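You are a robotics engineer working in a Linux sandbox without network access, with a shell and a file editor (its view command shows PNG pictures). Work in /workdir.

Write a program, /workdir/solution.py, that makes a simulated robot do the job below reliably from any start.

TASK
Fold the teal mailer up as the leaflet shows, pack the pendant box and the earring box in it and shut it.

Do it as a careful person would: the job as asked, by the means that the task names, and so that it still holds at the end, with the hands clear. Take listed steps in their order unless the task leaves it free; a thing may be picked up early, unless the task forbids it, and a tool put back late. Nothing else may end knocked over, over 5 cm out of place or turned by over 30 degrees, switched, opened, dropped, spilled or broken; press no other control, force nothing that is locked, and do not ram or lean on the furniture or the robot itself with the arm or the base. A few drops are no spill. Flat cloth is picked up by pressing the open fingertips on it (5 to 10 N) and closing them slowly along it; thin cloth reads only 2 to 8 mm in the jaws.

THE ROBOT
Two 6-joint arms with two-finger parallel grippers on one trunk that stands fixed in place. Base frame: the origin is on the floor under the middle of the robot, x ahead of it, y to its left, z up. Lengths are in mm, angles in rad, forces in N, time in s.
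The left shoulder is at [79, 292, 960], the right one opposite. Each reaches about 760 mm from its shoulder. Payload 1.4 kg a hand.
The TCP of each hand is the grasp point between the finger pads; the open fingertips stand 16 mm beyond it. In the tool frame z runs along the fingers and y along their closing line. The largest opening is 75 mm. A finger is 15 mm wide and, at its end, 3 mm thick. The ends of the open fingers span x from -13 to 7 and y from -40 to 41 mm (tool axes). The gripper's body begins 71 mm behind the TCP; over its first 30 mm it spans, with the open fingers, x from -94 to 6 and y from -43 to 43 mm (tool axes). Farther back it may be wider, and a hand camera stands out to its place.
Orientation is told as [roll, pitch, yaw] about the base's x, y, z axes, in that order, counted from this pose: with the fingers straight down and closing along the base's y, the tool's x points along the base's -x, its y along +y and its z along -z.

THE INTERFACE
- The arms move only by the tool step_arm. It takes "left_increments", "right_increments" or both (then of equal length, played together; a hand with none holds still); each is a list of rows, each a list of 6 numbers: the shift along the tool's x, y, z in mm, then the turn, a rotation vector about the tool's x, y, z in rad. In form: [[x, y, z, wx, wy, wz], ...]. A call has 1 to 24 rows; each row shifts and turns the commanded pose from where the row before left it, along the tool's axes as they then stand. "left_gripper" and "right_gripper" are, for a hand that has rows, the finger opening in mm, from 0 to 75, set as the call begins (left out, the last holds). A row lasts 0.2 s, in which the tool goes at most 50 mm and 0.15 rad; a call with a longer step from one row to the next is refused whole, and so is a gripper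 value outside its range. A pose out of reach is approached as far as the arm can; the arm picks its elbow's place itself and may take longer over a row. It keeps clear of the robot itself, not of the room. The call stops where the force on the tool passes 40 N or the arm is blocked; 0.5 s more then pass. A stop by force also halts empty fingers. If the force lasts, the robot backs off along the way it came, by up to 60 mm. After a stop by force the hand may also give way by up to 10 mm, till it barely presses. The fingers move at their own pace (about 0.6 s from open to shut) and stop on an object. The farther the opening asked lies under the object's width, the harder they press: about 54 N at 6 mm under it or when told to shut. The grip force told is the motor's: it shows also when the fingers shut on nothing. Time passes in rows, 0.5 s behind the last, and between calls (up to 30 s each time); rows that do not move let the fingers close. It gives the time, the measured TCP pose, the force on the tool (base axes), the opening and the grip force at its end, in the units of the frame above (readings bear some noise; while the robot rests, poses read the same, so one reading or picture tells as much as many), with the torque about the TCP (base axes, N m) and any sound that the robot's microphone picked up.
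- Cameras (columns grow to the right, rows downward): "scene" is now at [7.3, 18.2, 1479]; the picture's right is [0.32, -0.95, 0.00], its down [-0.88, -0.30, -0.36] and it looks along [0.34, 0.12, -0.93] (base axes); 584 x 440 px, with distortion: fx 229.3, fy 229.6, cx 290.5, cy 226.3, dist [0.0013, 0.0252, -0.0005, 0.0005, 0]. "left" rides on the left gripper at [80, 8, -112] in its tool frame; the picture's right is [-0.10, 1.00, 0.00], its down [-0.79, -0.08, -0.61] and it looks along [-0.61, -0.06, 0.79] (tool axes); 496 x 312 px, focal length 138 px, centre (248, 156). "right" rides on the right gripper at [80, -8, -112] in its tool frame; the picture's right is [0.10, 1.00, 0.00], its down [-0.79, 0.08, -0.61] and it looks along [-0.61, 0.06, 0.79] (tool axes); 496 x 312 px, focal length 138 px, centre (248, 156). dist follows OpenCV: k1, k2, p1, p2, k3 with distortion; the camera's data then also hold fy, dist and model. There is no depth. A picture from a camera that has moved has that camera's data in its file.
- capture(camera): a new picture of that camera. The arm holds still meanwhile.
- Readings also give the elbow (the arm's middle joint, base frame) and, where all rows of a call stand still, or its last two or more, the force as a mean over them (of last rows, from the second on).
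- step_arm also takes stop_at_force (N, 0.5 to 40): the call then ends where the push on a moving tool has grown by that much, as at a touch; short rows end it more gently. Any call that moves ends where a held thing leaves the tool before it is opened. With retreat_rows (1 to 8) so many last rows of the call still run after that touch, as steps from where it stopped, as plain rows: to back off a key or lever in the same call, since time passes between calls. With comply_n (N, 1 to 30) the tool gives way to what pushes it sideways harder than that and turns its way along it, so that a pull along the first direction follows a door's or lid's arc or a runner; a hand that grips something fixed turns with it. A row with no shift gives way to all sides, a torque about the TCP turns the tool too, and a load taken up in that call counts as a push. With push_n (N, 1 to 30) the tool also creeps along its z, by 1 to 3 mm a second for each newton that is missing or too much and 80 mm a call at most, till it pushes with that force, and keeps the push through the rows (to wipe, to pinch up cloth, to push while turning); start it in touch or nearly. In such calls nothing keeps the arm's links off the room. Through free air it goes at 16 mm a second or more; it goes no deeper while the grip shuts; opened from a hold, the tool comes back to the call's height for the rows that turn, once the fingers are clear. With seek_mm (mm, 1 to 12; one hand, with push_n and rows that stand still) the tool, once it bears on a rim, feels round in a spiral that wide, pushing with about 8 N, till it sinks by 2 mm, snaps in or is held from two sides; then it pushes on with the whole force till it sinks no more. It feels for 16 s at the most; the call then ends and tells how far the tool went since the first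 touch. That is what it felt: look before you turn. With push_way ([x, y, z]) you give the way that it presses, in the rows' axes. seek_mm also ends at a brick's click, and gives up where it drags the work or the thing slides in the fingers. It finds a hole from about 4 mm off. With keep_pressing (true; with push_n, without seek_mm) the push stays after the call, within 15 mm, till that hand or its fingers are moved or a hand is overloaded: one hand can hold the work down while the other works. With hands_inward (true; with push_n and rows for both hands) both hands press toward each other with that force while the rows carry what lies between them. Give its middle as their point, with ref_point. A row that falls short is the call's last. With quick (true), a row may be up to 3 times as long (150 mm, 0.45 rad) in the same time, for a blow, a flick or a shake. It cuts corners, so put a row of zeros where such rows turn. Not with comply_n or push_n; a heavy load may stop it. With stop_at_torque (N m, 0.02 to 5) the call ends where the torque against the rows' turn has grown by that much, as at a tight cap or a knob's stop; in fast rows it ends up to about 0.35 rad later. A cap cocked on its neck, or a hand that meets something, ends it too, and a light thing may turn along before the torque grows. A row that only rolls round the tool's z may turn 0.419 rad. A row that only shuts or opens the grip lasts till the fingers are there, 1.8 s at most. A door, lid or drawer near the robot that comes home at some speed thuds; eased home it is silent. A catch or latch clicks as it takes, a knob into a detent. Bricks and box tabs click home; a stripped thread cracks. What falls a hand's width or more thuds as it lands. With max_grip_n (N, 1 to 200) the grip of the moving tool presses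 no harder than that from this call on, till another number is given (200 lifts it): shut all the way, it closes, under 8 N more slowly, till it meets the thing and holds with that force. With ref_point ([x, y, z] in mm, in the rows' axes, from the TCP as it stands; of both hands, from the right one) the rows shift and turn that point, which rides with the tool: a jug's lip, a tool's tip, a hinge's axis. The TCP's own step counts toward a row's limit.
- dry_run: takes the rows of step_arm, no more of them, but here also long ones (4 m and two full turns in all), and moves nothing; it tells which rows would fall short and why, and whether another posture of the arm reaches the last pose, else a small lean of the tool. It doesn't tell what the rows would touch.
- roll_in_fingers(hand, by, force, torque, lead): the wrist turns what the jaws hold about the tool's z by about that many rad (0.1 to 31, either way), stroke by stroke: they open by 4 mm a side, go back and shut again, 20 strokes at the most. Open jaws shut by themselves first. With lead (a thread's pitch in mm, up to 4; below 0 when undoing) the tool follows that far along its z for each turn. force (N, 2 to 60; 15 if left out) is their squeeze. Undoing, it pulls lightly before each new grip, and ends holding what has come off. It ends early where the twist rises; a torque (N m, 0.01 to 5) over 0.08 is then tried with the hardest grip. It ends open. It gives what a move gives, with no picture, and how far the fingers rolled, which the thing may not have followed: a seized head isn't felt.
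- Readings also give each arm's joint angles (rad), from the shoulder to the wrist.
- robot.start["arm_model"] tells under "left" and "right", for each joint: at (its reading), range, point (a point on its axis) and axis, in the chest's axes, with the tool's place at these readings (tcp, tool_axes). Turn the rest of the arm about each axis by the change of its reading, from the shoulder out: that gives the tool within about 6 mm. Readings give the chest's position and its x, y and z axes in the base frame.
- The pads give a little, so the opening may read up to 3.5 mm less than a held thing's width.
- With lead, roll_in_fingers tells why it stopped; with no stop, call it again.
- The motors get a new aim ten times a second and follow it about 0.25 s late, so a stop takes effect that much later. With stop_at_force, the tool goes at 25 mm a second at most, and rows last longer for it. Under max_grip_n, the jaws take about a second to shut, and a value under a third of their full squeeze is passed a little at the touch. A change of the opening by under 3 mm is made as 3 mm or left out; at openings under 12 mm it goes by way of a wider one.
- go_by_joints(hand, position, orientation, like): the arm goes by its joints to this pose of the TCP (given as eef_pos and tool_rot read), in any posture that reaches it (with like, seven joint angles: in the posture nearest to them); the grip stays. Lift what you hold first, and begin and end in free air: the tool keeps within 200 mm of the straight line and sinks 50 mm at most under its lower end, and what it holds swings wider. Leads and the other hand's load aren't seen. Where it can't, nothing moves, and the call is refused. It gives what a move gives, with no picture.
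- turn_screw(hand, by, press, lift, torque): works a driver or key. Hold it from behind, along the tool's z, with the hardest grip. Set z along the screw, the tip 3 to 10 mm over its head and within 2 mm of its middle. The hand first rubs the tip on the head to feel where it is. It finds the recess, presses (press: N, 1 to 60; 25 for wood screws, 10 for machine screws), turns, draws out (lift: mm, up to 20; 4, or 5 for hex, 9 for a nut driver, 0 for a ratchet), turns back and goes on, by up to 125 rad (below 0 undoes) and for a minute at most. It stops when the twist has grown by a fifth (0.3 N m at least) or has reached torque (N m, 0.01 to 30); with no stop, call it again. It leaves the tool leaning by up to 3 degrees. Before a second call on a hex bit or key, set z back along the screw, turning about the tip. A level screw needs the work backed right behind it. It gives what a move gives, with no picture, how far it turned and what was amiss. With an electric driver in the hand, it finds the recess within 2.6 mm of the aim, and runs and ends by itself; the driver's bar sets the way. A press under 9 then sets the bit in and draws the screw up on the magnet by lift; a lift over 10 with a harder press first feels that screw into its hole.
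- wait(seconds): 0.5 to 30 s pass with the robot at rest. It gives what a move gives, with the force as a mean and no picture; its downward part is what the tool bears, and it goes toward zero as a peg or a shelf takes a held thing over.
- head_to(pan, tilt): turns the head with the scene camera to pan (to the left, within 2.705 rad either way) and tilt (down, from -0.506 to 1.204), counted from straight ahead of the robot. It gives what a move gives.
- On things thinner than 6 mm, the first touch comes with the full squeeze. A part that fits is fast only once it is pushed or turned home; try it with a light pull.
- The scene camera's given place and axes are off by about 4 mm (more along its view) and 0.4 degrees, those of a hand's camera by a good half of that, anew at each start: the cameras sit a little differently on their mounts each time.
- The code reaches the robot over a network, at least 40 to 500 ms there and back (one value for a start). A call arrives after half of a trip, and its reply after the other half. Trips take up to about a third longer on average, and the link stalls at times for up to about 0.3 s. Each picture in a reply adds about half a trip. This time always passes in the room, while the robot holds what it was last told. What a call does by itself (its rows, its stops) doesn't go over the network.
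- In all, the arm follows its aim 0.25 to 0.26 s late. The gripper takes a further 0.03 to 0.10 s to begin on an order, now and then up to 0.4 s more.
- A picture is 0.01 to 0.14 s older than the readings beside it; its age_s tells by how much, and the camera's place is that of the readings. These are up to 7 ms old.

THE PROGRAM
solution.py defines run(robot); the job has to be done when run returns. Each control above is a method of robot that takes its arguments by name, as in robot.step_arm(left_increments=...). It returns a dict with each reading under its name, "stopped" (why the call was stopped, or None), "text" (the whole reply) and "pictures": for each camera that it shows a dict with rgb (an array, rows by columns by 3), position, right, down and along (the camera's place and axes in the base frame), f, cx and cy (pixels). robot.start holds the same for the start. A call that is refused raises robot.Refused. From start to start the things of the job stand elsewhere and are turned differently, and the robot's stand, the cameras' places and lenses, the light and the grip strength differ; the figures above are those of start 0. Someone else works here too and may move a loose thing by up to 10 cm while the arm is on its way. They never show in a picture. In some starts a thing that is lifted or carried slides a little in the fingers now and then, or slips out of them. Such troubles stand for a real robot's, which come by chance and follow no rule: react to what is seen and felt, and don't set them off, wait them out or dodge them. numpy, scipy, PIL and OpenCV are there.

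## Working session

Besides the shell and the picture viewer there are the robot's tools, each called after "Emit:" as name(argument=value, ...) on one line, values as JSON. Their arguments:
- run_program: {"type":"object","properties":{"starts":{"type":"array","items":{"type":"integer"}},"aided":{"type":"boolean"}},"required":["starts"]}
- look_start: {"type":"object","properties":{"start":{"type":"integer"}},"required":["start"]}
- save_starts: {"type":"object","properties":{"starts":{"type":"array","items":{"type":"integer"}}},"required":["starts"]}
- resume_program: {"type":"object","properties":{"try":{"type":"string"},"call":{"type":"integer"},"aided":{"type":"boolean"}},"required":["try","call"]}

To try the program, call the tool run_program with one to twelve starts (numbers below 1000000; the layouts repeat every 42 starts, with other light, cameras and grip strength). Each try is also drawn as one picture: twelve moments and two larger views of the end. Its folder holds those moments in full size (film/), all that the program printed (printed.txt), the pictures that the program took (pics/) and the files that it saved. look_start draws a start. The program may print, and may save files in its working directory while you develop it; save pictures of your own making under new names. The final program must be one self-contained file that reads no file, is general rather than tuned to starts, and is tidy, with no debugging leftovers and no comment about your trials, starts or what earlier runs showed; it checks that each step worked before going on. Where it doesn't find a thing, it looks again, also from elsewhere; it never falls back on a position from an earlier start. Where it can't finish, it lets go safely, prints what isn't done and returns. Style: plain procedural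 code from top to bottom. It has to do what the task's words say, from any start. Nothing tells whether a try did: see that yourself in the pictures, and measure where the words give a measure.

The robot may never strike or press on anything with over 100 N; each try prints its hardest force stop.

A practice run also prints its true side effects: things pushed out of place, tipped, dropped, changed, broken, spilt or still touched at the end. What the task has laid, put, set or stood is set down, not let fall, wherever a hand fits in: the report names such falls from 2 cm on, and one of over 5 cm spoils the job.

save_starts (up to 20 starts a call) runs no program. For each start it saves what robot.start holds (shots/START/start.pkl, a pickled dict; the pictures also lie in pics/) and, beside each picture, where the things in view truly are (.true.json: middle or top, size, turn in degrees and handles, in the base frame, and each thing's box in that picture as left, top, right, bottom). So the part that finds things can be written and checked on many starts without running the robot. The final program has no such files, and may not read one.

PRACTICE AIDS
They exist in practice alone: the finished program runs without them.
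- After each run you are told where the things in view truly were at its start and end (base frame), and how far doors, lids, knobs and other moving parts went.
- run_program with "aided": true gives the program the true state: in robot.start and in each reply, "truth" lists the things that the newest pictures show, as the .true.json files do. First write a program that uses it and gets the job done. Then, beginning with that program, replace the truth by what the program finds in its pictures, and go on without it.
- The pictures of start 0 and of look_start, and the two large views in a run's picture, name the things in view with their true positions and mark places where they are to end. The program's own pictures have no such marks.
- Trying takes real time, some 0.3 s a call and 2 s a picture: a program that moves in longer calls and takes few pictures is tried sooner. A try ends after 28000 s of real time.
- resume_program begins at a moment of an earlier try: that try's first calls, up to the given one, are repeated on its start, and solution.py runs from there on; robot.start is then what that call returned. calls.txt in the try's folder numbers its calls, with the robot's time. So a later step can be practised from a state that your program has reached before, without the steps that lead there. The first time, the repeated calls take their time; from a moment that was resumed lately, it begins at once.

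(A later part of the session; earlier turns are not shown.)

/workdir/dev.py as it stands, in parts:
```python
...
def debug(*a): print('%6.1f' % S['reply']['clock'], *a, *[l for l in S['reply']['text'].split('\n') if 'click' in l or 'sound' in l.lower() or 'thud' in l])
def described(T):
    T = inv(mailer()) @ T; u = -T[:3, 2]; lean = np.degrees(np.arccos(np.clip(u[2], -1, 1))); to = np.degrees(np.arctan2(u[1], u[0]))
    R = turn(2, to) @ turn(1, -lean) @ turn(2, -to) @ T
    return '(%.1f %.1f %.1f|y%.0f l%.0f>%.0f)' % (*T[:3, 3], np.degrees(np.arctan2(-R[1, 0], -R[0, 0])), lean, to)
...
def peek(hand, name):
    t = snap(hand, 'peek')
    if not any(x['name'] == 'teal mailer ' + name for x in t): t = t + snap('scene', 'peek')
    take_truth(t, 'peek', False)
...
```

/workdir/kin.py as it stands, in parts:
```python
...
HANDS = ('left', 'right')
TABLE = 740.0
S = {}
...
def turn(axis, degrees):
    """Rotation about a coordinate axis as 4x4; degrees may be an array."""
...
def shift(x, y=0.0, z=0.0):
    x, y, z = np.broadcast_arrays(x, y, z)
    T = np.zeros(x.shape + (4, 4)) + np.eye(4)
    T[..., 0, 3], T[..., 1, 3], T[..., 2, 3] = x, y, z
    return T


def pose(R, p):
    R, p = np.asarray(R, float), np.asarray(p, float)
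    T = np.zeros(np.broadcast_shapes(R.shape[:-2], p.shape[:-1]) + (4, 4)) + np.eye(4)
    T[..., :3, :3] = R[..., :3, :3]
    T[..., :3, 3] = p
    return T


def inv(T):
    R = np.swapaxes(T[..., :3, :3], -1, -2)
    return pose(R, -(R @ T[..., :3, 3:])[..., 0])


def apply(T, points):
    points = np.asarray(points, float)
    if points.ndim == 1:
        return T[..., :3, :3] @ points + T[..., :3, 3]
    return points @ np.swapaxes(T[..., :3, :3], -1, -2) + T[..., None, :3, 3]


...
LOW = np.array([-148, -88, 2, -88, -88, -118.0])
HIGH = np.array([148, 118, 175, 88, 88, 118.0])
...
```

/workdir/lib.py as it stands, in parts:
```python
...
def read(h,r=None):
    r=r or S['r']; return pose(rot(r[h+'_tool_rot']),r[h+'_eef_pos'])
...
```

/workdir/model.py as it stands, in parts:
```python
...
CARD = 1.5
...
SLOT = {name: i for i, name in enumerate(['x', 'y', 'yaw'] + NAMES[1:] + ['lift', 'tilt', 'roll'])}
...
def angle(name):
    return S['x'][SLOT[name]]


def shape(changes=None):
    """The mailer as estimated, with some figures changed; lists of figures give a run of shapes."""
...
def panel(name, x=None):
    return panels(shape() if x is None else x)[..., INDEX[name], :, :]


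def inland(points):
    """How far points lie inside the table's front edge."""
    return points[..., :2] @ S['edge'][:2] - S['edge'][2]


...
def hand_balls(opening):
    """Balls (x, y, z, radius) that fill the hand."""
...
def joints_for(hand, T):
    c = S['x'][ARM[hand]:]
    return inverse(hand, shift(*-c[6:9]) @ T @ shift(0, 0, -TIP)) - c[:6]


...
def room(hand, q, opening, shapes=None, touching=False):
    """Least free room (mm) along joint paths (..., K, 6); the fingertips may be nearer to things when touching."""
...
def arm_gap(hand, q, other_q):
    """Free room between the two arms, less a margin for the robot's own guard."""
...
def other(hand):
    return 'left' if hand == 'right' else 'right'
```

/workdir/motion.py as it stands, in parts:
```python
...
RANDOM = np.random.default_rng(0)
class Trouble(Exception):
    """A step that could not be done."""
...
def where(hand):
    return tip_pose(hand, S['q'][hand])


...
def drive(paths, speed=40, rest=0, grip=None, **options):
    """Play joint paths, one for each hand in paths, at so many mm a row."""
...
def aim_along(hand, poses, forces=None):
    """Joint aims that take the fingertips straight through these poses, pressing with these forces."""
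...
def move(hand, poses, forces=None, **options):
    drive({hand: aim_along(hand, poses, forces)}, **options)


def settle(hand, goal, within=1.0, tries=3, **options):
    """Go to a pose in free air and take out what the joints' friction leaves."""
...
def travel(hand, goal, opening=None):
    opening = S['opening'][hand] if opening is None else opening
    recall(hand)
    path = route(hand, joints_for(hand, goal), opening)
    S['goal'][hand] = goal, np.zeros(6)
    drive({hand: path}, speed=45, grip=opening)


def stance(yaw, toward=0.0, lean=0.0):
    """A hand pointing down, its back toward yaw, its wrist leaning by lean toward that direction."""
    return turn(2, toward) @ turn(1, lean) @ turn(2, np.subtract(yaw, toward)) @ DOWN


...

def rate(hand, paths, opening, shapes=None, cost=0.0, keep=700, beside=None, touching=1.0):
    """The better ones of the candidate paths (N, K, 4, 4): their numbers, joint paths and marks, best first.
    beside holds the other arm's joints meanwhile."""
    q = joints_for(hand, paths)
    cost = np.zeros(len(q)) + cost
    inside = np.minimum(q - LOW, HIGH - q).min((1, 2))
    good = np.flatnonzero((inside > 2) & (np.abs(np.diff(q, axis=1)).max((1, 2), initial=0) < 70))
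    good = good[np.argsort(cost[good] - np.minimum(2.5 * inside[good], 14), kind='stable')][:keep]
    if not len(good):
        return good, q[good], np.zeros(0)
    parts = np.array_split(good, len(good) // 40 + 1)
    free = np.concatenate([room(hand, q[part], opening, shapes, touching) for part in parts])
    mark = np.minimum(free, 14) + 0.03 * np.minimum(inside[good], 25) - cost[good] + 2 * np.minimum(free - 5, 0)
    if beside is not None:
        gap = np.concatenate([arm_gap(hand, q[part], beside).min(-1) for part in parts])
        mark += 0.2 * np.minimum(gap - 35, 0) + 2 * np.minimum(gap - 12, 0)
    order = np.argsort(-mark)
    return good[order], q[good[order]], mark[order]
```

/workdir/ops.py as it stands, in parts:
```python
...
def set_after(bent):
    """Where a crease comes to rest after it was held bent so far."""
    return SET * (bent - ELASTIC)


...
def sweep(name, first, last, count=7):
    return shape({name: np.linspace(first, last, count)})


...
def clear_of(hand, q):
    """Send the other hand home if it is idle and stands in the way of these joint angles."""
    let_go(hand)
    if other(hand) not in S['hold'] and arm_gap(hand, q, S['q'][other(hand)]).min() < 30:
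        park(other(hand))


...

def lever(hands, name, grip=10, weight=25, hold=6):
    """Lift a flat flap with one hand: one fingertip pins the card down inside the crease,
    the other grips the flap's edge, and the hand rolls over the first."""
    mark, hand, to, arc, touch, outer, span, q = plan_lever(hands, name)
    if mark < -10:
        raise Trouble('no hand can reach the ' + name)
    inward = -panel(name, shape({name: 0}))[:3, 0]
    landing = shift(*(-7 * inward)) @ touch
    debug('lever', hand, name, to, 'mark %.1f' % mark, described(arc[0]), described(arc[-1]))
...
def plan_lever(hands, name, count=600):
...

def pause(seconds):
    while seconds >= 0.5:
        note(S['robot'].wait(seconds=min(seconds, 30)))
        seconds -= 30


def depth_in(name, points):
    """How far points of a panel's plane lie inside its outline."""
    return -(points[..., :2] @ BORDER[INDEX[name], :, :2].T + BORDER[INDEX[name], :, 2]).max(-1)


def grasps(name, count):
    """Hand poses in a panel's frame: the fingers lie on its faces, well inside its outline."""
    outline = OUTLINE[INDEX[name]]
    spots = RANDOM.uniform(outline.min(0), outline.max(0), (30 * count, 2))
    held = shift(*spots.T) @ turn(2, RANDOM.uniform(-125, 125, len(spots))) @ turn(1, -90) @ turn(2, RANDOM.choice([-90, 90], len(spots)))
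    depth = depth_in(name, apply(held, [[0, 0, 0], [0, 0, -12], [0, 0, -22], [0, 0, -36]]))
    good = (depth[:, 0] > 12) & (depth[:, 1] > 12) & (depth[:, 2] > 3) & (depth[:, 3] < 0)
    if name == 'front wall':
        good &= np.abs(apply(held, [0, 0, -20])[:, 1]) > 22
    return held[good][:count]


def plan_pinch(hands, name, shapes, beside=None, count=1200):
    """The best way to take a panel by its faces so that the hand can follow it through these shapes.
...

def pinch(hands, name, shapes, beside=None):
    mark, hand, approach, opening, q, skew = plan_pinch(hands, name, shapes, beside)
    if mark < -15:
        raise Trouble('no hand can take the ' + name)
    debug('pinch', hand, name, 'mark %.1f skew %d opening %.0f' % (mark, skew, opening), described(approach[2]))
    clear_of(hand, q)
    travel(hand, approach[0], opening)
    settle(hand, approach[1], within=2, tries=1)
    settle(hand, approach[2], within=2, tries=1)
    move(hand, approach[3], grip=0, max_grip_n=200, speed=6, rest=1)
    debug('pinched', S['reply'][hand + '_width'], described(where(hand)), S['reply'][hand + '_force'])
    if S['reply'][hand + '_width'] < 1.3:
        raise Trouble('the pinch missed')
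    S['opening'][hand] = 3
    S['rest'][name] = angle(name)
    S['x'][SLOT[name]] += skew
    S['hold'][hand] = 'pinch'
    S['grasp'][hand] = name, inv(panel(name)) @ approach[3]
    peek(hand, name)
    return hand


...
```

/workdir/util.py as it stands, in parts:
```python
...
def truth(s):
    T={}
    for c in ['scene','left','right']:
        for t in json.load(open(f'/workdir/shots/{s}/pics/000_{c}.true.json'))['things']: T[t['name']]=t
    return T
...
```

```bash
cd /workdir
cp ops.py old/ops_swing.py
python3 - <<'E'
s=open('motion.py').read()
a=s.index('def rate(')
s=s[:a]+'''def rate(hand, paths, opening, shapes=None, cost=0.0, keep=700, beside=None, touching=1.0):
    """The better ones of the candidate paths (N, K, 4, 4): their numbers, joint paths and marks, best first.
    beside holds the other arm's joints meanwhile."""
    q = joints_for(hand, paths)
    inside = np.minimum(q - LOW, HIGH - q).min((1, 2))
    cost = cost + np.maximum(np.abs(np.diff(q, axis=1)).max((1, 2), initial=0) - 60, 0)
    low = np.minimum(apply(paths, [[-87, -35, -98], [-87, 35, -98], [92, 0, -132]])[..., 2].min((1, 2)) - TABLE - 25, 0)
    good = np.argsort(cost - np.minimum(2.5 * inside, 14) - low, kind='stable')[:keep]
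    parts = np.array_split(good, len(good) // 40 + 1)
    free = np.concatenate([room(hand, q[part], opening, shapes, touching) for part in parts])
    mark = np.minimum(free, 14) + 0.03 * np.minimum(inside[good], 25) - cost[good] + 2 * np.minimum(free - 5, 0)
    if beside is not None:
        gap = np.concatenate([arm_gap(hand, q[part], beside).min(-1) for part in parts])
        mark += 0.2 * np.minimum(gap - 35, 0) + 2 * np.minimum(gap - 12, 0)
    order = np.argsort(-mark)
    return good[order], q[good[order]], mark[order]


def search(low, high, judge, count=1500, rounds=6):
    """The best figures between low and high, and their mark: the better ones of each round are varied in the next."""
    figures = RANDOM.uniform(low, high, (count, len(low)))
    for k in range(rounds):
        numbers, marks = judge(figures)
        best = figures[numbers[:12]]
        spread = 0.09 * 0.75 ** k * np.subtract(high, low) * (RANDOM.random((132, len(low))) < 0.6)
        figures = np.clip(np.vstack([best, np.tile(best, (11, 1)) + RANDOM.normal(0, 1, spread.shape) * spread]), low, high)
    return best[0], marks[0]
'''
open('motion.py','w').write(s)
s=open('ops.py').read()
a=s.index('def lever(');b=s.index('def pause(')
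s=s[:a]+'''def plan_lever(hands, name):
    """The back wall is gripped in the notch behind an ear, the front wall beside its thumb notch."""
    F, first = panel(name, shape({name: 0})), angle(name)
    length, near, far, aside = (62.5, 26, 74, 0) if name == 'front wall' else (60.5, 104, 105, 7)
    span = length + 11.5

    def make(figures):
        side, along, way, pitch, late, to = figures.T
        along, way = np.sign(side) * along, np.sign(way)
        bent = np.radians(np.linspace(first, to, 7, axis=1))
        x, z = length * np.cos(bent) + CARD * np.sin(bent) + span - length, length * np.sin(bent) - CARD * np.cos(bent) - CARD
        roll = np.degrees(np.arctan2(z, x) - np.clip(z[:, :1] - 4, 0, 9) / span)
        pitch = pitch[:, None] + (late - pitch)[:, None] * np.linspace(0, 1, 7) ** 2
        pin = F @ shift(length - span, along[:, None], CARD + 6 * np.abs(np.sin(np.radians(pitch))))
        arc = pin @ turn(1, -roll) @ shift(np.hypot(x, z) / 2) @ turn(0, pitch) @ stance(90 * way)[:, None]
        outer = shift(0, -way * span / 2, 0)
        touch = arc[:, 0] @ outer @ turn(0, -4 * way) @ inv(outer)
        landing = shift(*((7 - 0.3 * aside) * F[:3, :1] + aside * np.sign(side) * F[:3, 1:2])) @ touch
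        return np.concatenate([np.stack([shift(0, 0, 25) @ landing, landing, touch], 1), arc], 1), outer[:, :3, 3], np.degrees(bent)

    def judge(figures):
        paths, outer, bent = make(figures)
        side, along, way, pitch, late, to = figures.T
        cost = 0.3 * np.abs(pitch) + 0.1 * np.abs(late) + 0.3 * (76 - to) + 0.05 * np.abs(along - np.clip(40, near, far))
        cost += np.maximum(14 - inland((paths[:, 1] @ shift(*outer.T))[:, :3, 3]), 0)
        numbers, _, marks = rate(hand, paths, span + 1, shape({name: bent[np.argmax(to), [0, 0, 0, *range(7)]]}), cost, 100)
        return numbers, marks

    plans = []
    for hand in hands:
        figures, mark = search((-1, near, -1, -6, -30, 42), (1, far, 1, 6, 30, 76), judge, 600, 4)
        paths, outer, bent = make(figures[None])
        plans.append((mark, hand, paths[0], outer[0], span, bent[0, -1]))
    return max(plans, key=lambda plan: plan[0])


def lever(hands, name, grip=10, weight=25):
    """Lift a flat wall with one hand: one fingertip pins the card down inside the crease,
    the other grips the wall's edge, and the hand rolls over the first."""
    mark, hand, path, outer, span, to = plan_lever(hands, name)
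    if mark < -10:
        raise Trouble('no hand can reach the ' + name)
    above, landing, touch, arc = *path[:3], path[3:]
    inward, flat = -panel(name, shape({name: 0}))[:3, 0], angle(name) < 6
    debug('lever', hand, name, to, 'mark %.1f' % mark, described(arc[0]), described(arc[-1]))
    clear_of(hand, joints_for(hand, path))
    travel(hand, above, span + 1)
    settle(hand, shift(0, 0, 7) @ landing, within=2, tries=1)
    S['bear'][hand] = outer
    forces = np.array([[0, 0, 0], [0, 0, -5], inward * 3 - [0, 0, 4]]) * flat
    move(hand, [landing, landing, shift(*(4 * inward)) @ touch], forces, speed=5)
    off = (where(hand) - touch)[:3, 3]
    debug('touch', off, described(where(hand)), S['reply'][hand + '_force'])
    arc = shift(*(off * [1, 1, 0] - 2 * inward)) @ arc
    S['bear'][hand] = -outer * (0.2 if flat else 1)
    move(hand, arc[0], [0, 0, -weight], speed=6)
    move(hand, arc[0], [0, 0, -weight], grip=span - 15, max_grip_n=grip)
    debug('gripped', S['reply'][hand + '_width'], S['reply'][hand + '_grasp_force'], described(where(hand)), S['reply'][hand + '_force'])
    peek(hand, name)
    S['bear'][hand] = -outer
    move(hand, arc[1:], [0, 0, -weight], speed=9)
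    debug('rolled', S['reply'][hand + '_width'], described(where(hand)), described(arc[-1]), S['reply'][hand + '_force'])
    peek(hand, name)
    pause(5)
    move(hand, arc[-1], [0, 0, -weight / 2], grip=span + 1, max_grip_n=200)
    S['bear'][hand] = np.zeros(3)
    here = shift(0, 0, 14) @ arc[-1]
    move(hand, [here, shift(0, 0, 10) @ here @ shift(0, 0, -30)], speed=12)
    S['x'][SLOT[name]] = set_after(to - 5)


'''+s[b:]
a=s.index('def grasps(');b=s.index('def pinch(')
s=s[:a]+'''def plan_pinch(hands, shapes, across=(-75, 75), tilts=(-50, 50)):
    """The best way to take the front wall by its faces so that the hand can follow it through these shapes.
    On a low wall the fingers may begin steeper than the wall."""
    name = 'front wall'
    first = angle(name)

    def make(figures):
        depth, along, tilt, way, skew = figures.T
        held = shift(62.5 - depth * np.cos(np.radians(tilt)), along) @ turn(2, tilt) @ turn(1, -90) @ turn(2, 90 * np.sign(way))
        frames = panel(name, shape({name: first + skew}))
        start = shift(*(apply(panel(name), [48, 0, 0]) - apply(frames, [48, 0, 0])).T) @ frames @ held
        approach = np.stack([start @ shift(0, 0, -52), start @ shift(0, 0, -36), start, frames @ held], 1)
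        return approach, panel(name, shapes) @ held[:, None]

    def judge(figures):
        approach, arc = make(figures)
        depth, along, tilt, way, skew = figures.T
        cost = 0.2 * skew + 0.03 * np.abs(tilt - np.mean(tilts)) + np.maximum(12 - depth_in(name, apply(inv(panel(name, shapes[0])) @ arc[:, 0], [0, 0, -20]) * [0.5, 1, 0]), 0)
        cost += np.maximum(22 - np.abs(along + 18 * np.sin(np.radians(tilt))), 0)
        numbers, _, marks = rate(hand, arc, 3, shapes, cost, 144)
        some, _, marks = rate(hand, approach[numbers, :3], 32, None, 14 - marks, 60, touching=0.4)
        return numbers[some], marks

    plans = []
    for hand in hands:
        figures, mark = search((27, across[0], tilts[0], -1, 0), (32, across[1], tilts[1], 1, np.clip(60 - first, 0, 26)), judge, 600, 4)
        approach, arc = make(figures[None])
        plans.append((mark, hand, approach[0], arc[0], figures[-1]))
    return max(plans, key=lambda plan: plan[0])


'''+s[b:]
a=s.index('def pinch(')
s=s[:a]+'''def pinch(hands, shapes, across=(-75, 75), tilts=(-50, 50)):
    name = 'front wall'
    mark, hand, approach, arc, skew = plan_pinch(hands, shapes, across, tilts)
    if mark < -15:
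        raise Trouble('no hand can take the ' + name)
    debug('pinch', hand, 'mark %.1f skew %d' % (mark, skew), described(approach[2]))
    clear_of(hand, joints_for(hand, np.vstack([approach, arc])))
    travel(hand, approach[0], 32)
    settle(hand, approach[1], within=2, tries=1)
    settle(hand, approach[2], within=2, tries=1)
    move(hand, approach[3], grip=0, max_grip_n=200, speed=6, rest=1)
    debug('pinched', S['reply'][hand + '_width'], described(where(hand)), S['reply'][hand + '_force'])
    if S['reply'][hand + '_width'] < 1.3:
        raise Trouble('the pinch missed')
    S['opening'][hand] = 3
    S['x'][SLOT[name]] += skew
    S['hold'][hand] = 'pinch'
    S['grasp'][hand] = inv(panel(name)) @ approach[3]
    peek(hand, name)
    return hand


def held_at(hand, shapes):
    return panel('front wall', shapes) @ S['grasp'][hand]


def guide(hand, shapes, press=3, speed=14):
    """Take the mailer through these shapes by its pinched front wall."""
    shapes = np.atleast_2d(shapes)
    move(hand, held_at(hand, shapes), [0, 0, -press], speed=speed)
    S['x'][:22] = shapes[-1]
    debug('led', described(where(hand)), described(S['goal'][hand][0]), S['reply'][hand + '_force'])


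def spun(R, vectors):
    """Stances turned about the room's axes by rotation vectors in degrees."""
    turns = Rotation.from_rotvec(np.radians(vectors).reshape(-1, 3)).as_matrix().reshape(vectors.shape[:-1] + (3, 3))
    return pose(turns @ R[..., :3, :3], np.zeros(3))


def touching_paths(name, shapes, spots, R):
    """Paths that lead the shut fingers, in stances R (N, K), against spots (N, K) of a panel's outer face.
    Also gives how far the fingertips' middle stays off the panel."""
    frames = panel(name, shapes)
    local = inv(frames) @ pose(R, (frames @ shift(spots[..., 0], spots[..., 1]))[..., :3, 3])
    balls = hand_balls(0)[:42]
    c = apply(local, balls[:, :3])
    outside = -depth_in(name, c)
    depth = c[..., 2] + CARD + np.sqrt(np.maximum(balls[:, 3] ** 2 - np.maximum(outside, 0) ** 2, 0))
    back = np.where(outside < balls[:, 3], depth, 0).max(-1)
    return frames @ shift(0, 0, -back) @ local, back


def plan_push(hand, name, shapes, spots, drag=0.0):
    """The best way for the shut fingers to push a panel through these shapes, touching it within spots (low, high)."""
    frames = panel(name, shapes)
    t = np.linspace(0, 1, len(shapes))[:, None]
    spin = np.degrees(Rotation.from_matrix(frames[1:, :3, :3] @ np.swapaxes(frames[:-1, :3, :3], 1, 2)).as_rotvec())
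    spin = np.cumsum(np.vstack([np.zeros(3), spin]), 0)
    steps = [0, *range(len(shapes))]
    holder = other(hand)
    beside = joints_for(holder, held_at(holder, shapes[steps])) if S['hold'].get(holder) == 'pinch' else S['q'][holder] if holder in S['hold'] else None

    def make(figures):
        f = figures[:, None]
        R = spun(stance(f[..., 0], f[..., 1], f[..., 2]), f[..., 3:4] * spin + f[..., 4:7] * t + f[..., 7:10] * 4 * t * (1 - t))
        path, back = touching_paths(name, shapes, f[..., 10:12] - t * [drag, 0], R)
        return np.concatenate([shift(*(-14 * frames[0, :3, 2])) @ path[:, :1], path], 1), back

    def judge(figures):
        paths, back = make(figures)
        cost = 0.6 * np.maximum(back.max(1) - 8, 0) + 0.01 * np.abs(figures[:, 4:10]).sum(1) + 0.5 * np.maximum(15 - depth_in(name, figures[:, 10:12]), 0)
        numbers, _, marks = rate(hand, paths, 0, shapes[steps], cost, 144, beside)
        return numbers, marks

    figures, mark = search([-270, -270, 0, 0, *[-40] * 3, *[-20] * 3, *spots[0]], [180, 180, 88, 1, *[40] * 3, *[20] * 3, *spots[1]], judge, 3000, 8)
    return mark, make(figures[None])[0][0]


def push(hand, name, shapes, spots, crease, force, drag=0.0):
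    """Fold a crease through these shapes with the shut fingers on a panel, and let it come back to rest."""
    mark, path = plan_push(hand, name, shapes, spots, drag)
    debug('push', hand, name, 'mark %.1f' % mark, described(path[1]), described(path[len(path) // 2]), described(path[-1]))
    if mark < -15:
        raise Trouble('the %s hand cannot push the %s' % (hand, name))
    holder, normals, bent = other(hand), panel(name, shapes)[:, :3, 2], shapes[:, SLOT[crease]]
    rest = set_after(bent[-1])

    def follow(steps, shares):
        paths = {hand: aim_along(hand, path[1:][steps], force * normals[steps] * shares[:, None])}
        if S['hold'].get(holder) == 'pinch':
            paths[holder] = aim_along(holder, held_at(holder, shapes[steps]), -force * normals[steps] * shares[:, None] * [0.5, 0.5, 0] - [0, 0, 3])
        drive(paths, speed=12)
        S['x'][:22] = shapes[steps[-1]]

    travel(hand, path[0], 0)
    settle(hand, path[0], within=2.5, tries=1)
    for steps in np.array_split(np.arange(len(shapes)), 3):
        follow(steps, np.ones(len(steps)))
        debug('pushed', bent[steps[-1]], described(where(hand)), described(path[1:][steps[-1]]))
        peek(hand, crease)
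    pause(5)
    steps = np.arange(len(shapes) - 2, max(np.searchsorted(bent, rest - 4) - 2, -1), -1)
    follow(steps, np.maximum(bent[steps] - rest, 0) / (bent[-1] - rest))
    move(hand, shift(*(-6 * normals[steps[-1]])) @ path[1:][steps[-1]] @ shift(0, 0, -15), speed=20)
    S['x'][SLOT[crease]] = rest
    peek(hand, crease)


def back_shapes(most=137):
    bent = np.linspace(angle('back wall'), most, 8)
    return shape({'back wall': bent, 'lid': 3, 'front wall': np.interp(bent, [90, 130], [90, 50])})


def ear_shapes(name, most=135):
    return sweep(name, angle(name), most, 9)
'''
open('ops.py','w').write(s)
E
cat > tmp/feas3.py <<'E'
import sys,time; sys.path.insert(0,'/workdir')
from ops import *
import util
S.update(x=np.zeros(52),things={},hold={},grasp={},opening={'left':3,'right':3},edge=np.array([.707,.707,0]))
for s in map(int,sys.argv[1:]):
    t=time.time()
    m=util.truth(s)['teal mailer'];S['x'][:]=0;S['x'][:3]=*m['centre'][:2],m['yaw'];S['hold']={}
    row='%2d %4.0f %4.0f %3.0f'%(s,*S['x'][:3])
    for n in ('front wall','back wall'): row+=' | %s %4.0f/%4.0f'%(n[0],*[plan_lever([h],n)[0] for h in HANDS])
    S['x'][3:5]=38
    p=plan_pinch(['right'],shape({'front wall':[60,90,50],'back wall':[38,90,137]}));row+=' | pinchR %4.0f'%p[0]
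    S['hold']['right']='pinch';S['grasp']['right']=inv(panel('front wall',shape({'front wall':60})))@p[3][0];S['x'][3]=90
    row+=' | pushL %4.0f'%plan_push('left','lid',back_shapes(),((18,-65),(35,65)),15)[0]
    S['x'][4]=88
    for n in ('left back ear','left front ear'):
        row+=' | %4.0f'%plan_push('left',n,ear_shapes(n),((28,-12),(34,12)))[0]
    print(row,'%.0fs'%(time.time()-t),flush=True)
E
python3 tmp/feas3.py 0 1 2 3 4 5 7 8 > tmp/f1.txt & python3 tmp/feas3.py 11 15 17 20 25 27 34 41 > tmp/f2.txt; wait; cat tmp/f1.txt tmp/f2.txt
```

```text
 0  285  130  -8 | f    9/ -12 | b    8/-538 | pinchR    4 | pushL   10 | -108 | -129 9s
 1  372   20 -30 | f    8/   1 | b    2/-561 | pinchR    8 | pushL   13 |   -7 |   -9 8s
 2  351  150 -73 | f    7/   0 | b    9/-506 | pinchR  -39 | pushL  -28 |   13 |   11 8s
 3  360  166 -58 | f    8/-649 | b    9/-519 | pinchR  -12 | pushL  -13 |   10 |    6 9s
 4  350   74 -48 | f    8/ -61 | b    8/-566 | pinchR   -8 | pushL    5 |    5 |    3 8s
 5  401  195 -84 | f    6/-175 | b    8/-494 | pinchR  -49 | pushL  -41 |   12 |   12 9s
 7  350   20 -60 | f    8/   2 | b    5/   9 | pinchR  -14 | pushL    7 |   -1 |    6 9s
 8  271  140 -34 | f    1/-134 | b    9/-557 | pinchR  -12 | pushL    7 |  -52 | -109 8s
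11  251  101 -23 | f  -15/ -30 | b    8/-569 | pinchR    1 | pushL    9 |  -79 | -119 9s
15  446   45 -75 | f    6/  -5 | b    9/-521 | pinchR   -2 | pushL  -30 |   14 |   11 8s
17  416   91 -36 | f    9/-744 | b    9/-547 | pinchR  -10 | pushL   10 |    3 |   -3 8s
20  436  -36 -19 | f    6/   3 | b    6/   9 | pinchR    9 | pushL   14 |   -8 |    6 8s
25  305   92 -75 | f  -20/ -80 | b    9/   5 | pinchR -345 | pushL  -12 |   10 |  -50 9s
27  492  124  -7 | f    9/-543 | b    8/-503 | pinchR    4 | pushL   13 |   -4 | -123 9s
34  409  157 -18 | f    9/-666 | b    8/-524 | pinchR  -13 | pushL   11 |   -6 | -118 9s
41  442  131 -74 | f    5/-574 | b    9/-512 | pinchR   -2 | pushL  -34 |   13 |   12 8s
```

```bash
cd /workdir && ls && wc -l *.py
```

```text
__pycache__
cal0.py
colfit.py
crop.py
dev.py
embed.py
fake.py
fit0.py
kin.py
lib.py
logpics.py
mk.sh
model.py
mont.py
motion.py
old
ops.py
out.sh
pics
prim.py
runs
shots
solution.py
spheres.npy
start0
state.py
tmp
util.py
x0.py
x1.py
x2.py
    27 cal0.py
    37 colfit.py
     8 crop.py
    77 dev.py
     6 embed.py
    30 fake.py
    48 fit0.py
   114 kin.py
   104 lib.py
    13 logpics.py
   193 model.py
    15 mont.py
   218 motion.py
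   355 ops.py
    58 prim.py
   964 solution.py
     1 state.py
    27 util.py
     4 x0.py
     8 x1.py
    39 x2.py
  2346 total
```

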